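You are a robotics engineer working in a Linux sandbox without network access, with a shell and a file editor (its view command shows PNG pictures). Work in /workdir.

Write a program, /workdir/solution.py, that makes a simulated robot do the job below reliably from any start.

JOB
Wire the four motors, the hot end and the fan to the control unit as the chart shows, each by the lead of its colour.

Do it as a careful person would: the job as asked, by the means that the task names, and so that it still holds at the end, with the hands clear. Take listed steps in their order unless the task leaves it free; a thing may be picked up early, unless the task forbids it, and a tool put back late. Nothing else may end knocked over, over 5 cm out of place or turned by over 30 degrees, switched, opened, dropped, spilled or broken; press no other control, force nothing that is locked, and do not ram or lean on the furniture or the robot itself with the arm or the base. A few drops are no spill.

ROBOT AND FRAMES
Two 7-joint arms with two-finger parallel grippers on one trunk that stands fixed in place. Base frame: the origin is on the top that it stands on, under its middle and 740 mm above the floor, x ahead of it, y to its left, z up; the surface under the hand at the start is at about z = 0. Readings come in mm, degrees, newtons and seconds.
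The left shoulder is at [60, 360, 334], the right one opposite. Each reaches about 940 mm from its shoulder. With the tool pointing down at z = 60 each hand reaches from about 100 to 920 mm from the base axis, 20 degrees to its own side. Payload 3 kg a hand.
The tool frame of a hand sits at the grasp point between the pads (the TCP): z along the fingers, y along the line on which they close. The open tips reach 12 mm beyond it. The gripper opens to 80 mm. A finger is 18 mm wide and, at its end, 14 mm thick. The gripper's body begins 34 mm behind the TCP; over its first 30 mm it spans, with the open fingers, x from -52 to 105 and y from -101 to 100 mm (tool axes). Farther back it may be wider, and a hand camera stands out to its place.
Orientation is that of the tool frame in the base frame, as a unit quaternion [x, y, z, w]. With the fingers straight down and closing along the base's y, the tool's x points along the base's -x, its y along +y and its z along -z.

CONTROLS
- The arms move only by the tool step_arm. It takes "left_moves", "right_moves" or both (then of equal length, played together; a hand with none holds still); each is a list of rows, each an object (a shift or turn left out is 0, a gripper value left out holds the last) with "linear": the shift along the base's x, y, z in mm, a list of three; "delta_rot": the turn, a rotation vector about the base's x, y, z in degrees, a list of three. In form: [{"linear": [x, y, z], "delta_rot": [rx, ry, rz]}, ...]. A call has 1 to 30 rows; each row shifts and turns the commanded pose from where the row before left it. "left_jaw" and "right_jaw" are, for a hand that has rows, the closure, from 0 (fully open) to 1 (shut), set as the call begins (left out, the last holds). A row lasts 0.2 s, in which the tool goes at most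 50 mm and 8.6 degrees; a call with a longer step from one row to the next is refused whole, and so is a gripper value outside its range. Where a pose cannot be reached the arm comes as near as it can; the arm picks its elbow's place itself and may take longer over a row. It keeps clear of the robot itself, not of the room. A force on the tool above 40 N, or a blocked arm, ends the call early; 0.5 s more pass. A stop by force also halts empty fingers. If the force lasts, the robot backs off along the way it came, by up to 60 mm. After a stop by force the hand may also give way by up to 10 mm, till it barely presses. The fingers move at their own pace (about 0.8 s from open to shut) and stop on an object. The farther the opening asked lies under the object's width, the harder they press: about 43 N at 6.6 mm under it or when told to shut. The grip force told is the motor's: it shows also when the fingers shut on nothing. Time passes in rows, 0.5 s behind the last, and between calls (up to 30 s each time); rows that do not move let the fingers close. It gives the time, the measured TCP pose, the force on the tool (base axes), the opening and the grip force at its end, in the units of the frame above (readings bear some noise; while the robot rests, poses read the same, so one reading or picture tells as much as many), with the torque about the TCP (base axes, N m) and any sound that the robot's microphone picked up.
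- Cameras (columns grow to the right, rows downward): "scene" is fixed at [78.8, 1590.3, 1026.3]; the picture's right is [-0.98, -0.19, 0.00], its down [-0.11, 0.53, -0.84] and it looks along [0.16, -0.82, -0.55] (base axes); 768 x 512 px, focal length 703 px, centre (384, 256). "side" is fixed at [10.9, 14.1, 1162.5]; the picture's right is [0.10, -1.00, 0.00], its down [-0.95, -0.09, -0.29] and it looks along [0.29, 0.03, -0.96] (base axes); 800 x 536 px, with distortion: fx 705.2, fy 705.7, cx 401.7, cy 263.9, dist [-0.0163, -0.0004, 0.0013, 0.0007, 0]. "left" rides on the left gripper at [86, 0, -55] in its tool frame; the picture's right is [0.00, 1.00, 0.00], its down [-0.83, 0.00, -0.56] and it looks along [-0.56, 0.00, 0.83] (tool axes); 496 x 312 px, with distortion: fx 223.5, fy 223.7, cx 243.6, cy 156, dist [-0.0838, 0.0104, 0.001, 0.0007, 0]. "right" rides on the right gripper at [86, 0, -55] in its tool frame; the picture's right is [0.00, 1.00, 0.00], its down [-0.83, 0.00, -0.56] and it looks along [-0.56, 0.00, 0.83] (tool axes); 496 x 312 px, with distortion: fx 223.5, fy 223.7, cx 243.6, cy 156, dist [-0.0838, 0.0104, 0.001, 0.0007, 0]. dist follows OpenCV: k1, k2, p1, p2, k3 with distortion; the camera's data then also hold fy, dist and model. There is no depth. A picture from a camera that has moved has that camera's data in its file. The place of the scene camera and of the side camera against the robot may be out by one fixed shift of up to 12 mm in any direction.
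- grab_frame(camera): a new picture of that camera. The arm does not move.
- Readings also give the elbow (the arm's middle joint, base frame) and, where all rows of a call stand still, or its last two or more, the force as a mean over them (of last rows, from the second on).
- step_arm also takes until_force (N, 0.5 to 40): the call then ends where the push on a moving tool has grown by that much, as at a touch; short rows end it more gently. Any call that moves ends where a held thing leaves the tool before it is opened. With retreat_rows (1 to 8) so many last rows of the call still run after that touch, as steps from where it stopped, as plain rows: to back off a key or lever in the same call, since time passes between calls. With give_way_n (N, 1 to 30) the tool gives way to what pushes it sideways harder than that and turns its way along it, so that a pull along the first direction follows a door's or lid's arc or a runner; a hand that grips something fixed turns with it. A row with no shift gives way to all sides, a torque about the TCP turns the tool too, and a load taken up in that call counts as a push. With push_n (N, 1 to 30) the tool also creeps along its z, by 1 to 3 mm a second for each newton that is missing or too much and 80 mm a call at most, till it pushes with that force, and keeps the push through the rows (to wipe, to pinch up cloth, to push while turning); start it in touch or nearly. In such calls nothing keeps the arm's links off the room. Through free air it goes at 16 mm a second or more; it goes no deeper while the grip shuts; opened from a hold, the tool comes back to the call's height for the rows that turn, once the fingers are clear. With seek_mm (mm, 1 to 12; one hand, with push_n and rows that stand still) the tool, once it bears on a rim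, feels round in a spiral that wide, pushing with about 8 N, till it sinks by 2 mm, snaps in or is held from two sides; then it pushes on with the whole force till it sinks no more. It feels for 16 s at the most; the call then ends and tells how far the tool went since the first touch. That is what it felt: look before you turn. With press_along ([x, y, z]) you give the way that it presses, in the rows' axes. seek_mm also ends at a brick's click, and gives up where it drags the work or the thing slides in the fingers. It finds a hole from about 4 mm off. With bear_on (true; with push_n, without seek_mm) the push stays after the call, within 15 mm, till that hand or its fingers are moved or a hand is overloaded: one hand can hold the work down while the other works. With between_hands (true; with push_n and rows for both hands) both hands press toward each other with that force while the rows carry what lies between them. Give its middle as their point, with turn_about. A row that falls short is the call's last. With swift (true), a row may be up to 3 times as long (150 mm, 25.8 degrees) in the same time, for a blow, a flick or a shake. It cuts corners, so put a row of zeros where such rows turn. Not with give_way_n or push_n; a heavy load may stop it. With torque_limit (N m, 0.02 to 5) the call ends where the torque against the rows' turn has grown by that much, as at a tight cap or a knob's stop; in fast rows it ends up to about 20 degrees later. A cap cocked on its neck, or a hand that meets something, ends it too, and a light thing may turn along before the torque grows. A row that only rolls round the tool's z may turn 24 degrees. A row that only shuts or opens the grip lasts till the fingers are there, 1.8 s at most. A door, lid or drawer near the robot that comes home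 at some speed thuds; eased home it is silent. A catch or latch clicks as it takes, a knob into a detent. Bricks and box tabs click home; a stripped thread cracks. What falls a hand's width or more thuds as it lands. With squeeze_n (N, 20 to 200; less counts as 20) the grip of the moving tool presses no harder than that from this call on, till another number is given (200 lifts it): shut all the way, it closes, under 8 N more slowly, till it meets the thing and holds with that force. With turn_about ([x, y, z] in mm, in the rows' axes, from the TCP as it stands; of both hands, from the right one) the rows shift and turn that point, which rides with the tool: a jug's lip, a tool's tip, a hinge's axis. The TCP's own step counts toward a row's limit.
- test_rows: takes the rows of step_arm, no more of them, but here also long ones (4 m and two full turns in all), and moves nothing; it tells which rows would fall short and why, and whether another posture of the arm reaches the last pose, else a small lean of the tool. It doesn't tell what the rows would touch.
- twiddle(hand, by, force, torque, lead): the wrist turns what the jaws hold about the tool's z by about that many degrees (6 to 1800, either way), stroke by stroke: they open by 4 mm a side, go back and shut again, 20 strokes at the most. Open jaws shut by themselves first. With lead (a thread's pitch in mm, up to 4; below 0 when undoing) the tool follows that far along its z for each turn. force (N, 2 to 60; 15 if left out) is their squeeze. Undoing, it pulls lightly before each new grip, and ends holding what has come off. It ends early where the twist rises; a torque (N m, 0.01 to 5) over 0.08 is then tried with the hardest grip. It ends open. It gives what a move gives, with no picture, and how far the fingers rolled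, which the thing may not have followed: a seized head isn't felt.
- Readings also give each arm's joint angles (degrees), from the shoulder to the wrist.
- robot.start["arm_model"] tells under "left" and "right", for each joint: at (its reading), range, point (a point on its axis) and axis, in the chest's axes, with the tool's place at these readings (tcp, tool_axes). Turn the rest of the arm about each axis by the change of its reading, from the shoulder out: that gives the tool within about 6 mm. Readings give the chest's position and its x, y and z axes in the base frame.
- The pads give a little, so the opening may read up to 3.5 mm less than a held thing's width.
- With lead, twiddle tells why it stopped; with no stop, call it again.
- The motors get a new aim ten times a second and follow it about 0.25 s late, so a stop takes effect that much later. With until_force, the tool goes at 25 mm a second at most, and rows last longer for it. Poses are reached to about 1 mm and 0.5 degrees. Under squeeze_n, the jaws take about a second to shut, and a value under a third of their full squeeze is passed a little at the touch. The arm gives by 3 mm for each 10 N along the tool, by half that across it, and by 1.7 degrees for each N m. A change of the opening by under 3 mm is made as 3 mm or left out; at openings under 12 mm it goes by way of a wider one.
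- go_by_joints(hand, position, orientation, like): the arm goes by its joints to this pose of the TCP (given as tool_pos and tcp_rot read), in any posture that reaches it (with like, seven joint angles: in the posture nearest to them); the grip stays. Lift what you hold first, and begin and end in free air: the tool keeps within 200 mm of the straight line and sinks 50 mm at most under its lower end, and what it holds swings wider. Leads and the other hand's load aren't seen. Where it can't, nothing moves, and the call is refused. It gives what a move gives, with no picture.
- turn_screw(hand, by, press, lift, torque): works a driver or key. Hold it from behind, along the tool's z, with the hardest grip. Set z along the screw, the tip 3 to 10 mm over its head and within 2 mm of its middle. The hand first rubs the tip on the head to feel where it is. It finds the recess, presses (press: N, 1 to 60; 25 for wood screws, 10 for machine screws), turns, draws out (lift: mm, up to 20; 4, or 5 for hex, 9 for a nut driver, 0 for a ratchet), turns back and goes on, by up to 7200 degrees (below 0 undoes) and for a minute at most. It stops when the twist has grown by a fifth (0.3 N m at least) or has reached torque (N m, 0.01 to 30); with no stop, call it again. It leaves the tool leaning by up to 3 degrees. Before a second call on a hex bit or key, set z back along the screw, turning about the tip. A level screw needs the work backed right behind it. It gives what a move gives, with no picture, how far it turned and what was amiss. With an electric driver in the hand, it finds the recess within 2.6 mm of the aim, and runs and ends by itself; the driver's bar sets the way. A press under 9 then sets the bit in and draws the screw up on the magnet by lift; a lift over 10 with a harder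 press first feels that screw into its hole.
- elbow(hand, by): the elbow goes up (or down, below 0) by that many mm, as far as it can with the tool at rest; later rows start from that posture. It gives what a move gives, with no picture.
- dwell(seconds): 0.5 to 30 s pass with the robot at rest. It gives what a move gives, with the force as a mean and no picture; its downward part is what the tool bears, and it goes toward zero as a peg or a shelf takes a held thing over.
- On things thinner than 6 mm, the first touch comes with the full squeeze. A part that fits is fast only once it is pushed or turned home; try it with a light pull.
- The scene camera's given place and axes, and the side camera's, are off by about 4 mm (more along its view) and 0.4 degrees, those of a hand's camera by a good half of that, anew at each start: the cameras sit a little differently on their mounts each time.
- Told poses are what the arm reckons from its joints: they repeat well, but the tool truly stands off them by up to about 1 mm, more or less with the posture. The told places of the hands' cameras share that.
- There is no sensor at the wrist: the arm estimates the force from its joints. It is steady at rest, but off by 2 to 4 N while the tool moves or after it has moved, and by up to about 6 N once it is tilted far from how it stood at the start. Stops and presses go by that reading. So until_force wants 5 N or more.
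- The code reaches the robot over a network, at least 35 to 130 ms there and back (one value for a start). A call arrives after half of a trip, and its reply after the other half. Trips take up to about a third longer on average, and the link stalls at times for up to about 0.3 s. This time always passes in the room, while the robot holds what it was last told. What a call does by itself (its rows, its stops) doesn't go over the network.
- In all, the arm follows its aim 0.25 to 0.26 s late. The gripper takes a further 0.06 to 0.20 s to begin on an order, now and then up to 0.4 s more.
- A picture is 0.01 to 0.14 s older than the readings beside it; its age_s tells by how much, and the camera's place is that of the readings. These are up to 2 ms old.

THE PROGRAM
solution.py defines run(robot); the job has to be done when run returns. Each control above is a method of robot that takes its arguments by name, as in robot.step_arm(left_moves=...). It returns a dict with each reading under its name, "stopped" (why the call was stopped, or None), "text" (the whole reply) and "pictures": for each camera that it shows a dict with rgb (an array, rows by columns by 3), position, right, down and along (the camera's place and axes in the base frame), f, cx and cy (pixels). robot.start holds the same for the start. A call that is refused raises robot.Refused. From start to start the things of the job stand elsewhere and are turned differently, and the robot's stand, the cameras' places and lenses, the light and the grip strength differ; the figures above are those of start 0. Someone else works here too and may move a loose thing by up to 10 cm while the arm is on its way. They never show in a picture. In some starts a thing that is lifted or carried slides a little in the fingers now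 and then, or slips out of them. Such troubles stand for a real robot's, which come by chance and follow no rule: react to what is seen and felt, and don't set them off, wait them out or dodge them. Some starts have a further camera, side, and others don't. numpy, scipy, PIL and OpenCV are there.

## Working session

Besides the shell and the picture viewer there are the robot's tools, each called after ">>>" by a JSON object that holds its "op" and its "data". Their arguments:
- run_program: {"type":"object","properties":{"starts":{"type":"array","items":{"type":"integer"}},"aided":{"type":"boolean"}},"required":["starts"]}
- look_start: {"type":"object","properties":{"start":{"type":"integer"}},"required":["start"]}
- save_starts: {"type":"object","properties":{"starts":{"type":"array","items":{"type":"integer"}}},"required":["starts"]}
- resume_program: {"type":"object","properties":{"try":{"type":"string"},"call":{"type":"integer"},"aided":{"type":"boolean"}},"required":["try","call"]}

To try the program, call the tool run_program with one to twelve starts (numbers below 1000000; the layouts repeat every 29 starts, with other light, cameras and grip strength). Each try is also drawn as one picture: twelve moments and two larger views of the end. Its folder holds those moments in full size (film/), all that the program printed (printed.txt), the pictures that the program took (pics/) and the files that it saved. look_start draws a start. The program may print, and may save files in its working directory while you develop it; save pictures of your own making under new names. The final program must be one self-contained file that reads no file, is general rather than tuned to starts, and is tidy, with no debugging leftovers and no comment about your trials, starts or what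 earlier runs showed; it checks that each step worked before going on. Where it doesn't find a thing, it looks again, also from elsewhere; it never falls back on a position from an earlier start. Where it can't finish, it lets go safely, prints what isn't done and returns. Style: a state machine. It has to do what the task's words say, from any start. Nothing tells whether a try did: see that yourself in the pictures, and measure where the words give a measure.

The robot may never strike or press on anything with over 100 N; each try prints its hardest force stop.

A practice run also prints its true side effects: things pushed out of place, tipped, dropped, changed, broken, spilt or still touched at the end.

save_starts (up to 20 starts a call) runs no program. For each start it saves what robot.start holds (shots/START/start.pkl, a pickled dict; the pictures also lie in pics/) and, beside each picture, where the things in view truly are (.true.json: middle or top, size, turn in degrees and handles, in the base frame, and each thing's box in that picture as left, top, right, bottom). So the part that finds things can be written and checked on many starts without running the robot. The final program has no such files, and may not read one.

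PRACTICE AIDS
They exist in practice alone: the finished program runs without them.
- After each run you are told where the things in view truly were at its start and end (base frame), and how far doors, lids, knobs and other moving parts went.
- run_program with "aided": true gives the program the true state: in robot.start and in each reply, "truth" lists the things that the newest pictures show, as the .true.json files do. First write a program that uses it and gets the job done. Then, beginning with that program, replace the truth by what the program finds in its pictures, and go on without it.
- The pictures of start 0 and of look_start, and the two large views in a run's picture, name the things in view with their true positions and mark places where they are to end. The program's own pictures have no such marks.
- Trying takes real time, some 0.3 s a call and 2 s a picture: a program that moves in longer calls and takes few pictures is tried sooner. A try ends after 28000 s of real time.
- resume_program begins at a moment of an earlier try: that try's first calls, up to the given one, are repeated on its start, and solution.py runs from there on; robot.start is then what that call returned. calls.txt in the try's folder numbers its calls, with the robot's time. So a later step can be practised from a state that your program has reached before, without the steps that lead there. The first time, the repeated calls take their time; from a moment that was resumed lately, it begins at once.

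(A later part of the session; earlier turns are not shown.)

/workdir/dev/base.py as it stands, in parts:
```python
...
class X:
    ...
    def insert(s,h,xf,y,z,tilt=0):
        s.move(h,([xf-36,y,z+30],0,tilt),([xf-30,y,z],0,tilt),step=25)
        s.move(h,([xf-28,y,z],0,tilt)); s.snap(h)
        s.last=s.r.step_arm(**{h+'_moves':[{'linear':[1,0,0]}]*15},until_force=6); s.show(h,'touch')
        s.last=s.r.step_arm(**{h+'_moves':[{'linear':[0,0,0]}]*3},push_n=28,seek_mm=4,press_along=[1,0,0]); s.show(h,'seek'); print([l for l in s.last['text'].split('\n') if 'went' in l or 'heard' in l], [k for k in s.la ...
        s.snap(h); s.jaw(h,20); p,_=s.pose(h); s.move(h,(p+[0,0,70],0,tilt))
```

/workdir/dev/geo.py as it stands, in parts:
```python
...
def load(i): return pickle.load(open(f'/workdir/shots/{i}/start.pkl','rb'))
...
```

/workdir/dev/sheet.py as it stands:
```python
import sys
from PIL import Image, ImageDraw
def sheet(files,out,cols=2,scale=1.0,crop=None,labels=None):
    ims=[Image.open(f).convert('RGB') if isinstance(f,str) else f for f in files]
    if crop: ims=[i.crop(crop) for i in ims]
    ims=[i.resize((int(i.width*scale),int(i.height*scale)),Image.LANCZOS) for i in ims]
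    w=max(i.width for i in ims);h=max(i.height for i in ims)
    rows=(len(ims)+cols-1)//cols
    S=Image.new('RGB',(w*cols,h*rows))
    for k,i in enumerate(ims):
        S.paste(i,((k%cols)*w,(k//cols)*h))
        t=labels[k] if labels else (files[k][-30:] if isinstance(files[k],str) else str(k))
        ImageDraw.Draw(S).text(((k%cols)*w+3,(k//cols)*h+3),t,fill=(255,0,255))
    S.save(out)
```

>>> {"op": "resume_program", "data": {"try": "041_start339", "call": 111, "aided": true}}

```text
start 339: the program ran to its end; ended at 246 s after 36 calls; force stops 0; side effects: rig purple lead a is still touched; picture: runs/052_start339/film.png
truly, at the start (base frame, mm): red lead middle [302.0, 361.0, 3.0]; red plug middle [234.0, 191.0, 6.0], turned 158.0 degrees; red plug middle [369.0, 531.0, 6.0], turned -22.0 degrees; green lead middle [371.0, 225.0, 3.0]; green plug middle [396.0, 46.0, 6.0], turned -177.0 degrees; green plug middle [302.0, 391.0, 6.0], turned 31.0 degrees; blue lead middle [351.0, 237.0, 4.0]; blue plug middle [316.0, 59.0, 6.0], turned 171.0 degrees; blue plug middle [365.0, 418.0, 6.0], turned 5.0 degrees; yellow lead middle [223.0, -228.0, 3.0]; yellow plug middle [239.0, -410.0, 6.0], turned -175.0 degrees; yellow plug middle [208.0, -46.0, 6.0], turned 5.0 degrees; orange lead middle [289.0, -220.0, 3.0]; orange plug middle [279.0, -403.0, 6.0], turned 177.0 degrees; orange plug middle [299.0, -37.0, 6.0], turned -3.0 degrees; purple lead middle [440.0, -210.0, 3.0]
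truly, at the end (base frame, mm): red lead middle [302.0, 361.0, 3.0]; red plug middle [234.0, 191.0, 6.0], turned 158.0 degrees; red plug middle [369.0, 531.0, 6.0], turned -22.0 degrees; green lead middle [318.0, 217.0, 3.0]; green plug middle [286.0, 39.0, 6.0], turned 172.0 degrees; green plug middle [302.0, 391.0, 6.0], turned 31.0 degrees; blue lead middle [315.0, 233.0, 4.0]; blue plug middle [271.0, 57.0, 6.0], turned 173.0 degrees; blue plug middle [365.0, 408.0, 6.0], turned -10.0 degrees; yellow lead middle [223.0, -228.0, 3.0]; yellow plug middle [239.0, -410.0, 6.0], turned -175.0 degrees; yellow plug middle [208.0, -46.0, 6.0], turned 5.0 degrees; orange lead middle [386.0, -137.0, 23.0]; orange plug middle [454.0, -9.0, 36.0], turned -88.0 degrees; orange plug middle [454.0, -270.0, 36.0], turned -90.0 degrees; purple lead middle [286.0, 102.0, 301.0]
```

```bash
cd /workdir; python - <<'E'
import sys,glob,pickle; sys.path.insert(0,'dev')
from sheet import *
ims=[];L=[]
for run,i,c in [('051',12,(110,60,220,250))]+[('052',k,(110,60,220,250)) for k in range(4)]+[('052',k,(160,0,300,242)) for k in range(4,8)]:
    f=glob.glob(f'runs/{run}_start339/d{i:03d}_*.pkl')[0]
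    ims.append(Image.fromarray(pickle.load(open(f,'rb'))['pic']['rgb']).crop(c).resize((300,520),Image.BICUBIC).rotate(180)); L.append(f'{run} {i}')
sheet(ims,'view/a.png',cols=5,labels=L)
E
```

```text
(no output)
```

View /workdir/view/a.png

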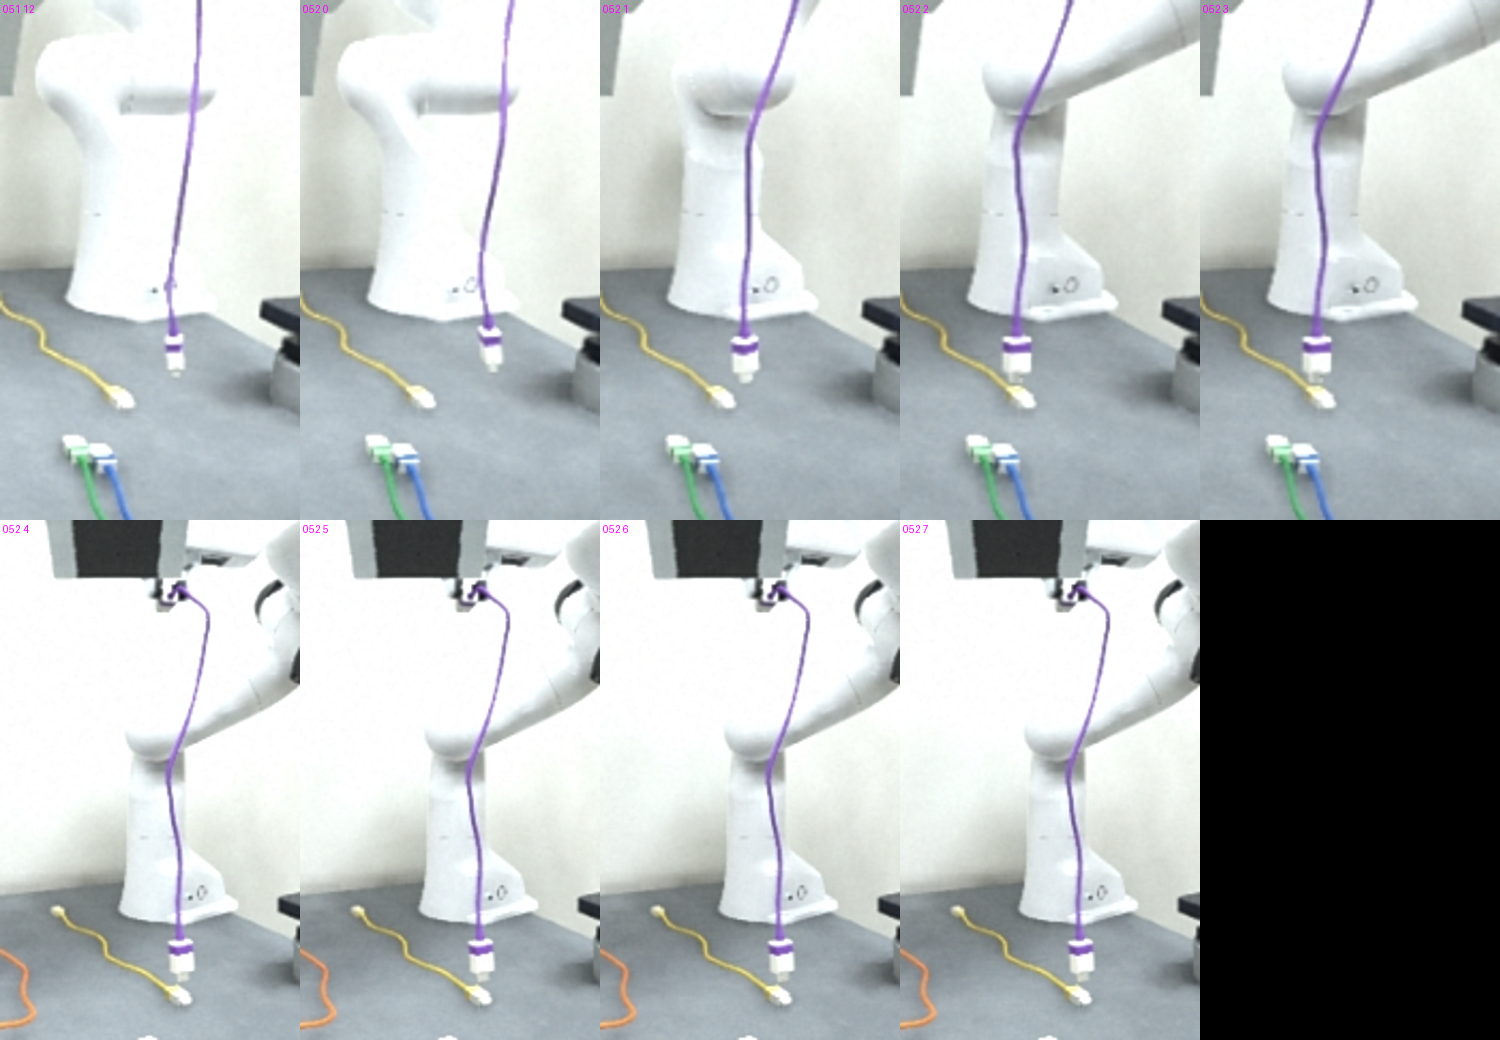

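```bash
cd /workdir; wc -l dev/parts/*; cat dev/parts/10_geometry.py dev/parts/20_arm.py
```

```text
  126 dev/parts/10_geometry.py
  231 dev/parts/20_arm.py
   68 dev/parts/30_view.py
   84 dev/parts/32_fit.py
  138 dev/parts/34_plugs.py
   70 dev/parts/36_survey.py
  293 dev/parts/40_plan.py
  411 dev/parts/50_job.py
   29 dev/parts/debug.py
   15 dev/parts/exp_common.py
 1465 total
"""Wire the four motors, the hot end and the fan of the test rig to its control unit.

Lengths are in mm and angles in degrees. A yaw is the direction in which a plug's tongue
points, or in which the hand would push a plug that it holds; 0 is the base's x.
"""
from collections import namedtuple

import cv2
import numpy as np
from scipy import ndimage
from scipy.sparse.csgraph import dijkstra
from scipy.spatial import cKDTree
from scipy.spatial.transform import Rotation

# --------------------------------------------------------------------------- the job

# The wiring chart: a lead's hue, the places of its two sockets along the rig (measured from
# the control unit's middle), the width of its tongues and the hand on its device's side.
Wire = namedtuple('Wire', 'name hue device unit tongue hand')
CHART = {
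    'red': Wire('motor X', 2, 150, 80, 12, 'left'),
    'green': Wire('motor Y', 133, 310, 48, 12, 'left'),
    'blue': Wire('motor Z', 220, 230, 16, 12, 'left'),
    'yellow': Wire('motor E', 50, -230, -16, 12, 'right'),
    'orange': Wire('hot end', 24, -310, -48, 8, 'right'),
    'purple': Wire('fan', 272, -150, -80, 8, 'right'),
}
COLOURS = tuple(CHART)
ENDS = ('device', 'unit')
SIDES = {'left': 1, 'right': -1}

SOCKET_Z = 37.0                 # height of the sockets' middles
PLUG_Z = 5.5                    # height of the middle of a plug that lies flat
TONGUE = 18.0                   # from a plug's middle to the end of its tongue
UP = np.array([0.0, 0.0, 1.0])


class Setback(Exception):
    """A step did not work out."""


# --------------------------------------------------------------------------- geometry

def turn(yaw=0.0, pitch=0.0, roll=0.0):
    """The axes of a thing that points along yaw, with its nose raised by pitch."""
    (cy, cp, cr), (sy, sp, sr) = (f(np.radians([yaw, pitch, roll])) for f in (np.cos, np.sin))
    return (np.array([[cy, -sy, 0], [sy, cy, 0], [0, 0, 1]])
            @ np.array([[cp, 0, -sp], [0, 1, 0], [sp, 0, cp]])
            @ np.array([[1, 0, 0], [0, cr, -sr], [0, sr, cr]]))


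def ahead(yaw):
    return np.array([np.cos(np.radians(yaw)), np.sin(np.radians(yaw)), 0.0])


def bearing(vector):
    return np.degrees(np.arctan2(vector[1], vector[0]))


def unwrap(angle, near=0.0):
    return (angle - near + 180) % 360 - 180 + near


def at_height(point, z):
    return np.array([point[0], point[1], z], float)


def span(a, b):
    """Distance over the table."""
    return float(np.hypot(a[0] - b[0], a[1] - b[1]))


def lattice(*ranges):
    """All combinations of the given coordinates, as rows."""
    return np.stack(np.meshgrid(*ranges, indexing='ij'), -1).reshape(-1, len(ranges)).astype(float)


class Pose(namedtuple('Pose', 'p yaw tilt', defaults=(0.0, 0.0))):
    """A pose of the tool: fingers down, camera behind, finger tips swung forward by tilt."""

    @property
    def axes(self):
        return turn(self.yaw, self.tilt) * [-1, 1, -1]

    def shifted(self, shift):
        return self._replace(p=self.p + shift)

    def toward(self, other, share):
        return Pose(*(a + share * (b - a) for a, b in zip(self, other)))


class Rig:
    """The rig and what stands round it. Its origin is on the table under the middle of the
    control unit's sockets; x leads into the sockets."""

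    HALF_LENGTH = 368
    WALL = -620
    # Boxes as x from, x to, y from, y to, top: plate, unit, devices, pulleys, fan, hot end.
    BOXES = np.array(
        [(4, 90, -HALF_LENGTH, HALF_LENGTH, 20), (2, 90, -104, 104, 61)]
        + [(2, 60, w.device - 22, w.device + 22, 61) for w in CHART.values()]
        + [(20, 38, w.device - 12, w.device + 12, 81) for w in CHART.values() if w.tongue == 12]
        + [(39, 56, -172, -128, 101), (29, 56, -324, -296, 103)], float)

    def __init__(self, x, y, yaw):
        self.origin, self.yaw, self.axes = np.array([x, y, 0.0]), yaw, turn(yaw)

    def world(self, local):
        return np.asarray(local, float) @ self.axes.T + self.origin

    def local(self, points):
        return (np.asarray(points, float) - self.origin) @ self.axes

    def seat(self, colour, end):
        """Where the middle of a plug is when it is home in this socket."""
        return self.world([-10, getattr(CHART[colour], end), SOCKET_Z])

    def touches(self, points, margin):
        """Does a point come within margin of the rig, the chart behind it or the wall?"""
        x, y, z = self.local(points).T[:, :, None]
        x0, x1, y0, y1, top = self.BOXES.T
        rig = (x > x0 - margin) & (x < x1 + margin) & (y > y0 - margin) & (y < y1 + margin) \
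            & (z < top + margin)
        chart = (x > 80 + 0.35 * z - margin) & (abs(y) < 340) & (z < 320)
        return bool(rig.any() or chart.any() or (y < self.WALL + 15 + margin).any())


# --------------------------------------------------------------------------- the arms

class Arm:
    """An arm with its hand: a model to try moves on, and the moves themselves."""

    # Points on the hand's outside, in the tool frame: fingers, body, motor block, camera, wrist.
    HULL = np.vstack([
        lattice([-9, 9], [-27, -9, 9, 27], [12, -12]),
        lattice([-22, 0, 22], np.linspace(-101, 101, 15), [-34]),
        lattice([-30, 30], [-101, 101], [-90]),
        lattice([-52, -37], [-16, 0, 16], [-44]),
        lattice([60, 85, 105], [-24, 0, 24], [-38]),
        lattice([-60, 60], [-60, 60], [-150, -300])])
    STILL = [{'linear': [0, 0, 0]}]

    def __init__(self, robot, name):
        self.robot, self.name, self.side = robot, name, SIDES[name]
        self.reading = robot.start
        self.rig = None
        self.neighbour = np.zeros((0, 4))
        self.mount = np.zeros(3)
        model, chest = robot.start['arm_model'][name], np.array(robot.start['chest position'])
        self.rest = np.array(model['at'])
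        self.limits = np.array(model['range']).T
        self.pivots = np.array(model['point']) + chest
        self.hinges = np.array(model['axis']) / np.linalg.norm(model['axis'], axis=1)[:, None]
        self.rest_tcp = np.array(model['tcp']) + chest
        self.rest_axes = np.array(model['tool_axes']).T
        self.shoulder = self.pivots[0]

    # ---- readings

    def read(self, what):
        return self.reading[f'{self.name}_{what}']

    @property
    def joints(self):
        return np.array(self.read('joint angles'))

    @property
    def axes(self):
        return Rotation.from_quat(self.read('tcp_rot')).as_matrix()

    @property
    def pose(self):
        p, axes = np.array(self.read('tool_pos')), self.axes
        yaw = unwrap(bearing(axes[:, 1]) - 90, self.easy_yaw(p))
        return Pose(p, yaw, np.degrees(np.arctan2(axes[:, 2] @ ahead(yaw), -axes[2, 2])))

    def heard(self, sound):
        return sound in str(self.reading.get('heard'))

    # ---- the model

    def easy_yaw(self, p):
        """The yaw at p with the wrist in the middle of its range."""
        return bearing(p - self.shoulder) + self.side * self.limits[:, 6].mean()

    def chain(self, joints):
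        """The tool's place and axes and the joints' places and axes in this posture."""
        turns = Rotation.from_rotvec(self.hinges * np.radians(joints - self.rest)[:, None])
        axes, shift, pivots, hinges = np.eye(3), np.zeros(3), [], []
        for pivot, hinge, rotation in zip(self.pivots, self.hinges, turns.as_matrix()):
            pivots.append(axes @ pivot + shift)
            hinges.append(axes @ hinge)
            shift = shift + axes @ (pivot - rotation @ pivot)
            axes = axes @ rotation
        return axes @ self.rest_tcp + shift, axes @ self.rest_axes, np.array(pivots), np.array(hinges)

    def follow(self, joints, pose, rounds=5, ease=1.0):
        """The nearest posture with the tool at pose, or None if that is out of range.
        ease tells how readily each joint moves."""
        goal = pose.axes
        for _ in range(rounds):
            tcp, axes, pivots, hinges = self.chain(joints)
            error = np.r_[(pose.p - tcp) / 500, Rotation.from_matrix(goal @ axes.T).as_rotvec()]
            if abs(error).max() < 0.002:
                break
            jacobian = ease * np.vstack([np.cross(hinges, tcp - pivots).T / 500, hinges.T])
            step = ease * np.degrees(jacobian.T @ np.linalg.solve(jacobian @ jacobian.T + 5e-4 * np.eye(6), error))
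            joints = joints + step * min(1.0, 25 / abs(step).max())
        inside = (joints > self.limits[0] + 3).all() and (joints < self.limits[1] - 3).all()
        return joints if inside and abs(error).max() < 0.02 and joints[3] > 45 else None

    def posture(self, pose):
        """A posture for pose with the elbow up and the forearm hardly rolled, or None."""
        azimuth = bearing(pose.p - self.shoulder)
        seed = np.array([-self.side * azimuth, 0, 0, 140, 0, 40, self.side * (pose.yaw - azimuth)])
        return self.follow(seed, pose, rounds=20, ease=np.array([1, 1, 1, 1, 0.15, 1, 1]))

    def entry(self, poses):
        """The posture at the first pose from which the arm ends up best placed at the last."""
        joints = self.posture(poses[-1])
        for pose in self.steps(poses[-1], poses[-2::-1], 45):
            if joints is not None:
                joints = self.follow(joints, pose)
        return joints

    def outward(self, pose, most=np.inf, radius=345):
        """The pose, moved away from the shoulder to where the arm is not folded up tight."""
        lack = np.clip(radius + 3 * max(pose.tilt, 0) - span(pose.p, self.shoulder), 0, most)
        return pose.shifted(lack * ahead(bearing(pose.p - self.shoulder)))

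    def eased(self, pose):
        """The pose, turned as far as it takes to leave the wrist some play."""
        middle = self.easy_yaw(pose.p)
        return pose._replace(yaw=np.clip(pose.yaw, middle - 140, middle + 140))

    def balls(self, joints):
        """The whole arm as balls (x, y, z, radius), for the other arm to keep off."""
        tcp, axes, pivots, _ = self.chain(joints)
        spine = [at_height(self.shoulder, 0), self.shoulder, pivots[3], pivots[5], tcp - 60 * axes[:, 2]]
        centres = np.vstack([np.linspace(a, b, 8) for a, b in zip(spine, spine[1:])])
        return np.column_stack([centres, np.repeat([112, 112, 85, 120], 8)])

    def fits(self, pose, margin):
        """Does the hand keep off the rig, the chart, the wall, the post and both arms?"""
        return self.is_clear(pose.p + self.HULL @ pose.axes.T, margin)

    def is_clear(self, hull, margin):
        post = np.hypot(np.maximum(hull[:, 0], 0), 1.45 * hull[:, 1]) < 86 + margin
        base = (np.hypot(*(hull - self.shoulder)[:, :2].T) < 112 + margin) & (hull[:, 2] < 450)
        neighbour = np.linalg.norm(hull[:, None] - self.neighbour[:, :3], axis=2) < self.neighbour[:, 3] + margin
        return not (post.any() or base.any() or neighbour.any() or (self.rig and self.rig.touches(hull, margin)))

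    def is_free(self, joints, margin):
        """Does the hand fit in this posture, with the elbow and the wrist off the wall?"""
        if joints is None:
            return False
        tcp, axes, pivots, _ = self.chain(joints)
        return (self.is_clear(tcp + self.HULL @ axes.T, margin)
                and not (self.rig and self.rig.local(pivots[3:])[:, 1].min() < Rig.WALL + 98))

    @staticmethod
    def steps(start, poses, stride):
        """Poses a row apart, in straight lines from start through poses."""
        out = []
        for pose in poses:
            count = max(np.linalg.norm(pose.p - start.p) / stride,
                        np.hypot(pose.yaw - start.yaw, pose.tilt - start.tilt) / 7.5)
            count = int(count) + 1
            out += [start.toward(pose, (k + 1) / count) for k in range(count)]
            start = pose
        return out

    def can_glide(self, joints, poses, margin=4.0):
        """Can the tool start at the first pose and go through the others in straight lines?"""
        for pose in [poses[0]] + self.steps(poses[0], poses[1:], 45):
            if joints is not None:
                joints = self.follow(joints, pose)
            if not self.is_free(joints, margin):
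                return False
        return True

    def route(self, start, goal, depth=2):
        """The stations by which the arm can go by its joints from start to goal, or None.
        Each of these is a pose with its posture."""
        if not self.is_free(goal[1], 2):
            return None
        if all(self.is_free(joints, 8) for joints in np.linspace(start[1], goal[1], 11)[1:-1]):
            return [goal]
        if depth:
            pose = self.outward(start[0].toward(goal[0], 0.5).shifted(30 * UP))
            first = self.route(start, (pose, self.posture(pose)), depth - 1)
            second = first and self.route(first[-1], goal, depth - 1)
            if second:
                return first + second
        return None

    # ---- moves

    def call(self, control, **arguments):
        try:
            self.reading = getattr(self.robot, control)(**arguments)
        except self.robot.Refused as refusal:
            raise Setback(f'the {self.name} arm refused a move: {refusal}') from None
        return self.reading

    def play(self, rows, **options):
        return self.call('step_arm', **{f'{self.name}_moves': rows}, **options)

    def check_arrival(self, pose):
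        if self.reading['stopped'] or np.linalg.norm(self.pose.p - pose.p) > 8:
            raise Setback(f'the {self.name} arm did not arrive: {self.reading["stopped"] or "out of reach"}')

    def travel(self, *poses):
        """Go to the first pose through free air: by the joints, to end in a fresh posture from
        which the other poses can be reached, or else straight."""
        pose = poses[0]
        try:
            for station, joints in self.route((self.pose, self.joints), (pose, self.entry(poses))) or []:
                self.call('go_by_joints', hand=self.name, position=station.p.tolist(), like=joints.tolist(),
                          orientation=Rotation.from_matrix(station.axes).as_quat().tolist())
                self.check_arrival(station)
            self.check_arrival(pose)
        except Setback:
            print('  travel fallback', self.name, self.pose, pose)  #DBG
            if not self.can_glide(self.joints, [self.pose, pose], margin=0):
                raise
            self.glide(pose)

    def glide(self, *poses, stride=45.0, until_force=None):
        """Go through poses in straight lines. With until_force, tell whether a touch ended it."""
        rows, p, axes = [], self.pose.p, self.axes
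        for pose in self.steps(self.pose, poses, stride):
            rows.append({'linear': (pose.p - p).tolist(),
                         'delta_rot': Rotation.from_matrix(pose.axes @ axes.T).as_rotvec(degrees=True).tolist()})
            p, axes = pose.p, pose.axes
        options = {'until_force': until_force} if until_force else {}
        for first in range(0, len(rows), 30):
            if self.play(rows[first:first + 30], **options)['stopped']:
                break
        if until_force:
            return bool(self.reading['stopped']) or np.linalg.norm(self.pose.p - poses[-1].p) > 4
        self.check_arrival(poses[-1])
        return False

    def lower(self, pose):
        """Come down to pose gently, and tell whether the hand met something well above it."""
        return self.glide(pose, stride=4, until_force=9) and self.pose.p[2] > pose.p[2] + 2.5

    def grip(self, opening, **options):
        """Drive the jaws to this opening and tell where they stopped."""
        self.play(self.STILL, **{f'{self.name}_jaw': 1 - opening / 80}, **options)
        return self.read('width')

    def look(self, tag=''):
        picture = self.robot.grab_frame(camera=self.name)
        dump(self, picture, tag)  #DBG
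        return View(picture['pictures'][self.name], self.axes @ self.mount)
```

```bash
cd /workdir; cat dev/parts/40_plan.py
```

```text
# --------------------------------------------------------------------------- planning

# A grip: how far behind and above the plug's middle the tool is, how far it is tilted, and the
# jaws' opening on the way down.
Grip = namedtuple('Grip', 'back above tilt opening', defaults=(26,))
# A task. 'wire': carry the plug along path and plug it in at end. 'pull': pinch the lead at the
# place given as plug and put it down at the end of path. 'sweep': push the cable along path.
# 'unplug': take the lead off end; plug is its free one. 'press': press the plug at end home.
Task = namedtuple('Task', 'kind arm colour end path plug grip', defaults=(None,) * 4)

LEAD_SPAN = 335                 # the plugs of a lead can lie this far apart with some slack
HANG_Z = 450                    # with one plug this high, the other hangs clear of everything
SWEEP_Z = 14.0                  # the tool's height with the finger tips just off the table
STAND_OFF = 24                  # how far before its seat a plug is lined up


def cheapest(option):
    """The key to sort options by; each begins with its cost."""
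    return option[0]


def least_tilt(colour, end):
    """The hot end and the fan stand so high that the hand has to lean back from them."""
    return 12.0 if end == 'device' and CHART[colour].tongue < 12 else 0.0


def approach(arm, plug, grip):
    """The poses on the way down to a plug: two to look from, one just above it, the grasp."""
    yaw = unwrap(plug.yaw, arm.easy_yaw(plug.p))
    grasp = Pose(plug.p - grip.back * ahead(yaw) + grip.above * UP, yaw, grip.tilt + np.clip(plug.pitch, -6, 6))
    return [arm.outward(grasp.shifted(110 * UP), 45), arm.outward(grasp.shifted(38 * UP), 18),
            grasp.shifted(22 * UP), grasp]


def in_hand(colour, grip):
    """A plug's pose in the hand's upright frame when it is held with this grip."""
    return Plug(colour, turn(0, -grip.tilt) @ [grip.back, 0, -grip.above], 0.0, 1.0, -grip.tilt)


def docking(arm, held, end):
    """The poses that bring a held plug over its socket, before it and home."""
    rig = arm.rig
    tilt = np.clip(-held.pitch, least_tilt(held.colour, end), 21)
    tongue = held.p + turn(0, held.pitch) @ [TONGUE, 0, 0]
    home = Pose(rig.seat(held.colour, end) + TONGUE * ahead(rig.yaw) - turn(rig.yaw, tilt) @ tongue, rig.yaw, tilt)
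    before = home.shifted(-STAND_OFF * ahead(rig.yaw))
    return [before.shifted(55 * UP), before, home]


class Planner:
    """Chooses the next task from a survey. Every move is tried on the arm's model first."""

    def __init__(self, survey, arms, seated, tried, moved):
        self.survey, self.rig, self.arms = survey, survey.rig, arms
        self.seated, self.tried, self.moved = seated, tried, moved

    def open_ends(self, colour):
        return [end for end in ENDS if (colour, end) not in self.seated]

    def anchors(self, colour):
        """The seats in which this lead is plugged in."""
        return [self.rig.seat(colour, end) for end in ENDS if (colour, end) in self.seated]

    def next_task(self):
        options = [option for colour in COLOURS for option in self.options(colour)]
        options = [(cost + 250 * len({other.colour for _, other in options if self.buries(task, other)}), task)
                   for cost, task in options]
        print('  options', [(round(c), t.colour, t.arm.name[0], t.end or t.kind) for c, t in sorted(options, key=lambda o: o[0])])  #DBG
        for c, t in sorted(options, key=lambda o: o[0])[:1]: print('  plan', t.arm.name, t.colour, t.end or t.kind, round(c), t.plug and (t.plug.p[:2].round(), t.plug.yaw), t.grip)  #DBG
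        return min(options, key=cheapest)[1] if options else None

    def options(self, colour):
        """What can be done for a lead, as (cost, task). A lead that is begun comes first. Then
        come those near the rig that have to be moved, before any wiring lies over them, and
        then the others, the nearest to the rig first."""
        ends, cable = self.open_ends(colour), self.survey.cables[colour]
        if not ends or not len(cable):
            return
        plugs = sorted(self.survey.plugs[colour], key=lambda plug: self.setbacks(colour, plug.p) / 1500 - plug.match)
        plugs, begun = plugs[:len(ends)], len(ends) == 1
        depth = -self.rig.local(cable)[:, 0].mean()
        base = -1000 if begun else 0.3 * depth + 20 * min(self.survey.breaks[colour], 2) + self.landings(colour)[0][0]
        takers = sorted(((self.crowding(plug) + self.setbacks(colour, plug.p) + 70 * (name != CHART[colour].hand), arm, plug)
                         for name, arm in self.arms.items() for plug in plugs), key=cheapest)
        plan = self.wire_second if begun else self.wire_first
        planned = ((trouble, plan(arm, plug, grip)) for trouble, arm, plug in takers for grip in self.grips(plug, ends[0]))
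        trouble, wiring = next((entry for entry in planned if entry[1]), (0, None))
        if begun:
            yield base + 560 - 200 * sum(other == colour for other, _ in self.tried), self.unplug(colour, plugs)
        if wiring:
            yield base + trouble, wiring
            if trouble < 210:
                return
        elif not begun and depth < 150:
            base -= 700
        for cost, task in filter(None, [self.pull(colour, plugs), not begun and self.sweep(colour, plugs)]):
            yield base + cost + 200 * self.moved.count(colour), task

    # ---- what is in the way

    def buries(self, task, other):
        """Would the lead that this task begins come to lie round the plug that the other needs?"""
        if task.end != 'device' or other.plug is None or other.colour == task.colour:
            return False
        wire, (x, y, _) = CHART[task.colour], self.rig.local(other.plug.p)
        width = abs(wire.device - wire.unit)
        return x > 0.25 * width - 245 and abs(y - (wire.device + wire.unit) / 2) < width / 2 + 30

    def is_trapped(self, colour):
        """Does a lead that is plugged in lie across this one?"""
        fixed = tuple(other for other in COLOURS if self.anchors(other))
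        return self.survey.room(self.survey.cables[colour], colour, cables=fixed) < 10

    def is_pinned(self, plug):
        """Does another lead lie across the plug or its tongue?"""
        return self.survey.room(plug.p + lattice(np.arange(-8, 21, 4), [-3, 3], [0]) @ turn(plug.yaw).T, plug.colour) < 4

    def setbacks(self, colour, place):
        """A cost for trying again what has been tried at this place."""
        return 110 * sum(other == colour and span(place, p) < 25 for other, p in self.tried)

    def finger_room(self, plug, cables=COLOURS, opening=26):
        """How far the open fingers would stay from the other leads at this plug."""
        prints = lattice([-13, -4, 5], np.outer([-1, 1], np.linspace(6, opening / 2 + 14, 4)).ravel(), [0])
        return self.survey.room(plug.p + prints @ turn(plug.yaw).T, plug.colour, cables)

    def crowding(self, plug):
        """A cost for other plugs or cables under the fingers, and for a cable across the plug."""
        return 400 * (self.finger_room(plug, cables=()) < 3) + 120 * self.is_pinned(plug) + 25 * (self.finger_room(plug) < 5)

    def grips(self, plug, end):
        """The grips to try, the last one for a plug close to the rig. A tilted hand takes a plug
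        by its rear, and any hand takes it higher up where a cable lies beside it."""
        above = 11.5 if self.finger_room(plug) < 5 else 10.3
        return [Grip(9, above, 9) if least_tilt(plug.colour, end) else Grip(2, above, 0), Grip(8, above, 15)]

    def clutter(self, plug):
        """A cost for the plugs and cables near a place where this plug would come to lie."""
        body = plug.p + lattice([-15, 0, 15], [-8, 8], [0]) @ turn(plug.yaw).T
        return (3 * max(45 - self.survey.room(body, plug.colour, cables=()), 0)
                + 1.5 * max(30 - self.survey.room(body, plug.colour), 0))

    def slack(self, colour, place):
        """How far a plug there would be inside the area where its own hand can take it, up to 30."""
        return min(span(place, self.arms[CHART[colour].hand].shoulder) - 300,
                   -110 - self.rig.local(place)[0], place[0] - 190, 30)

    # ---- tasks

    @staticmethod
    def feasible(arm, down, onward=(), margin=4.0):
        """Can the arm get to the first pose of down, go down, and go on from there?"""
        joints = arm.entry(down)
        return arm.can_glide(joints, [*down, *onward], margin) and arm.route((arm.pose, arm.joints), (down[0], joints))

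    def landings(self, colour):
        """Places (cost, plug) for a lead's free plug while the other is at its device, the best
        first. A lead that has to bend on leaving the socket does not reach so far."""
        socket, side = at_height(self.rig.seat(colour, 'device'), PLUG_Z), SIDES[CHART[colour].hand]
        found = []
        for angle in range(110, 181, 3):
            yaw = self.rig.yaw - side * angle
            plug = Plug(colour, socket + np.interp(angle, [110, 160], [295, LEAD_SPAN]) * ahead(yaw), yaw, 1)
            found.append((2 * (30 - self.slack(colour, plug.p)) + self.clutter(plug) + 0.1 * (angle - 110), plug))
        return sorted(found, key=cheapest)

    def wire_first(self, arm, plug, grip):
        """Peel the lead off the table until it hangs, then lay it out towards its device."""
        down, dock = approach(arm, plug, grip), docking(arm, in_hand(plug.colour, grip), 'device')
        if not self.feasible(arm, down):
            return None
        middle = self.survey.cables[plug.colour].mean(0)
        for _, landing in self.landings(plug.colour)[:6]:
            yaw = unwrap(landing.yaw + 180)
            lay = [Pose(at_height(landing.p + forward * ahead(yaw), z), yaw)
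                   for forward, z in [(70, HANG_Z), (90, 340), (180, 270), (270, 160)]]
            top = Pose(at_height([max(middle[0], 320), middle[1]], HANG_Z), down[0].yaw + 0.3 * (yaw - down[0].yaw))
            path = [arm.eased(pose) for pose in [arm.outward(top, radius=430)] + lay]
            if self.feasible(arm, down, down[2::-2] + path + dock):
                return Task('wire', arm, plug.colour, 'device', path, plug, grip)
        return None

    def winding(self, plug):
        """The plug's yaw, counted so that turning it to 0 leaves no twist in a begun lead."""
        ends = self.open_ends(plug.colour)
        return unwrap(plug.yaw, 90 * SIDES[CHART[plug.colour].hand] * (('device' in ends) - ('unit' in ends)))

    def wire_second(self, arm, plug, grip):
        """Bring the free plug of a begun lead round to its socket."""
        end, = self.open_ends(plug.colour)
        down, dock = approach(arm, plug, grip), docking(arm, in_hand(plug.colour, grip), end)
        if abs(down[0].yaw - self.winding(plug)) > 1:
            return None
        path = [arm.outward(down[0].toward(dock[0].shifted(-50 * ahead(self.rig.yaw)), 0.6))]
        if self.feasible(arm, down, down[2::-2] + path + dock):
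            return Task('wire', arm, plug.colour, end, path, plug, grip)
        return None

    def unplug(self, colour, plugs):
        """Take a begun lead off again, because its free plug cannot be had or stays on its edge."""
        end = next(end for end in ENDS if (colour, end) in self.seated)
        grip = Grip(8, 10.3, least_tilt(colour, end), 21)
        return Task('unplug', self.arms[CHART[colour].hand], colour, end, None, plugs[0] if plugs else None, grip)

    def resting_path(self, arm, joints, held, start, winding, far=None):
        """A way from start to a free place on the table where the lead's own hand can take the
        held plug again, with the lead stretched out from its socket or from its far plug.
        Turning the hand by -winding points the held plug at the rig."""
        colour, own, anchors = held.colour, self.arms[CHART[held.colour].hand], self.anchors(held.colour)
        found = []
        for x, y, yaw in lattice([-70, -100, -135, -170, -205], np.arange(-360, 361, 30), np.arange(-150, 151, 30)):
            plug, heading = Plug(colour, self.rig.world([x, y, PLUG_Z]), yaw, 1), start.yaw + yaw - winding
            rest = Pose(plug.p - turn(heading, start.tilt) @ held.p, heading, start.tilt)
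            slack = min(span(plug.p, own.shoulder) - 320, 25)
            if slack > 0 and all(span(rest.p, anchor) + abs(held.p[0]) < LEAD_SPAN - 10 for anchor in anchors):
                cost = 0.15 * span(rest.p, start.p) + 0.1 * abs(yaw - winding) + 30 * (x > -130) - slack
                for root in anchors + ([far.p] if far else []):
                    cost += 0.5 * abs(span(plug.p, root) - LEAD_SPAN) + abs(unwrap(yaw - bearing(plug.p - root)))
                found.append((cost + self.clutter(plug) + self.setbacks(colour, plug.p), plug, rest))
        for _, plug, rest in sorted(found, key=cheapest)[:80]:
            over = rest._replace(p=at_height((rest.p + plug.p) / 2, rest.p[2] + 110))
            path = [arm.outward(over), rest.shifted(30 * UP), rest]
            again = approach(own, plug, self.grips(plug, self.open_ends(colour)[0])[0])
            untwisted = not anchors or abs(again[0].yaw - self.winding(plug)) + abs(plug.yaw - self.winding(plug)) < 1
            if untwisted and arm.can_glide(joints, [start] + path) and own.can_glide(own.entry(again), again, margin=10):
                return path
        return None

    def holds(self, colour, plugs):
        """Where a lead could be pinched: (how far behind a free plug, the place as a plug that
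        points that way, the grip). A cable is pinched only where no other one lies near it, and
        never that of a begun lead: it arches, and would catch on the pads."""
        for plug in plugs:
            if self.crowding(plug) < 100:
                yield 0, plug, Grip(0, 10.5, 0)
            for behind, place in self.survey.stations(colour, plug.p, range(35, 130, 15)):
                if not self.anchors(colour) and self.finger_room(place, opening=16) > 3:
                    yield behind, place, Grip(0, 10.5, 0, 16)

    def pull(self, colour, plugs):
        """Pinch the lead, from either side, and bring its plug to where it can be wired. Gives (cost, task)."""
        pinches = [(150 + 0.4 * behind + 10 * (sense < 0) + 30 * (arm.name != CHART[colour].hand)
                    + self.setbacks(colour, place.p) - min(self.finger_room(place, opening=grip.opening), 15),
                    arm, sense, behind, place, grip)
                   for behind, place, grip in self.holds(colour, plugs) for arm in self.arms.values() for sense in (1, -1)]
        for cost, arm, sense, behind, place, grip in sorted(pinches, key=cheapest):
            hold = place._replace(yaw=place.yaw + 90 - 90 * sense)
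            down, held = approach(arm, hold, grip), Plug(colour, np.array([sense * behind, 0, -grip.above]), 0, 1)
            path = self.feasible(arm, down) and self.resting_path(arm, arm.entry(down), held, down[0], self.winding(place))
            if path:
                return cost, Task('pull', arm, colour, None, path, hold, grip)
        return None

    def strokes(self, colour, plugs):
        """Strokes (cost, from, to) across a cable that would draw a plug to the open table.
        They keep off the leads that are plugged in."""
        fixed = [cable for other, cable in self.survey.cables.items() if self.anchors(other)]
        fixed = cKDTree(np.vstack([np.full((1, 3), 1e4), *fixed])[:, :2])
        everything = cKDTree(np.vstack(list(self.survey.cables.values()))[:, :2])
        for point in self.survey.cables[colour][::7]:
            plug = min((plug.p for plug in plugs), key=lambda p: span(p, point), default=point)
            behind = span(point, plug)
            for sense, gap in lattice([-1, 1], [9, 12, 17, 24, 40]):
                way = sense * ahead(self.rig.yaw)
                start = at_height(point - gap * way, SWEEP_Z)
                prints = start + lattice([-9, -2, 5], [-14, -7, 0, 7, 14], [0]) @ turn(bearing(way)).T
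                room = everything.query(prints[:, :2])[0].min()
                if room < 1.5 or self.survey.room(prints, None, cables=()) < 3:
                    continue
                cost = 0.3 * abs(behind - 80) + 40 * (behind < 35) - 6 * min(room, 9) + 0.2 * gap + self.setbacks(colour, start)
                for length in (35, 55, 80, 110, 140):
                    line = np.linspace(start, start + (gap + length - 10) * way, 15)
                    if fixed.query(line[:, :2])[0].min() < 28:
                        break
                    drawn = plug + np.clip(1.05 - behind / 400, 0.3, 1) * length * way
                    dragged = 15 * (self.survey.room(line, colour) < 14) + 40 * (self.survey.room(line, colour, cables=()) < 30)
                    yield cost + dragged - 1.5 * self.slack(colour, drawn) + 0.1 * length, start, line[-1]

    def sweep(self, colour, plugs):
        """Push the cable, and with it a plug that no hand can take, with shut fingers. Gives (cost, task)."""
        strokes = [(cost + 30 * (arm.name != CHART[colour].hand), arm, start, end)
                   for cost, start, end in self.strokes(colour, plugs) for arm in self.arms.values()
                   if all(295 < span(p, arm.shoulder) < 790 for p in (start, end))]
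        for _, arm, start, end in sorted(strokes, key=cheapest):
            for yaw, tilt, margin in [(0, 0, 4), (0, 13, 4), (0, 21, 2), (-90 * arm.side, 0, 4)]:
                low = Pose(start + 0.14 * tilt * UP, self.rig.yaw + yaw, tilt)
                stop = Pose(end, low.yaw)
                down = [arm.outward(low.shifted(110 * UP), 45), low.shifted(28 * UP), low]
                if arm.fits(low, margin) and arm.fits(stop, 4) and self.feasible(arm, down, [stop, stop.shifted(25 * UP)], margin):
                    return 330, Task('sweep', arm, colour, None, down + [stop])
        return None
```

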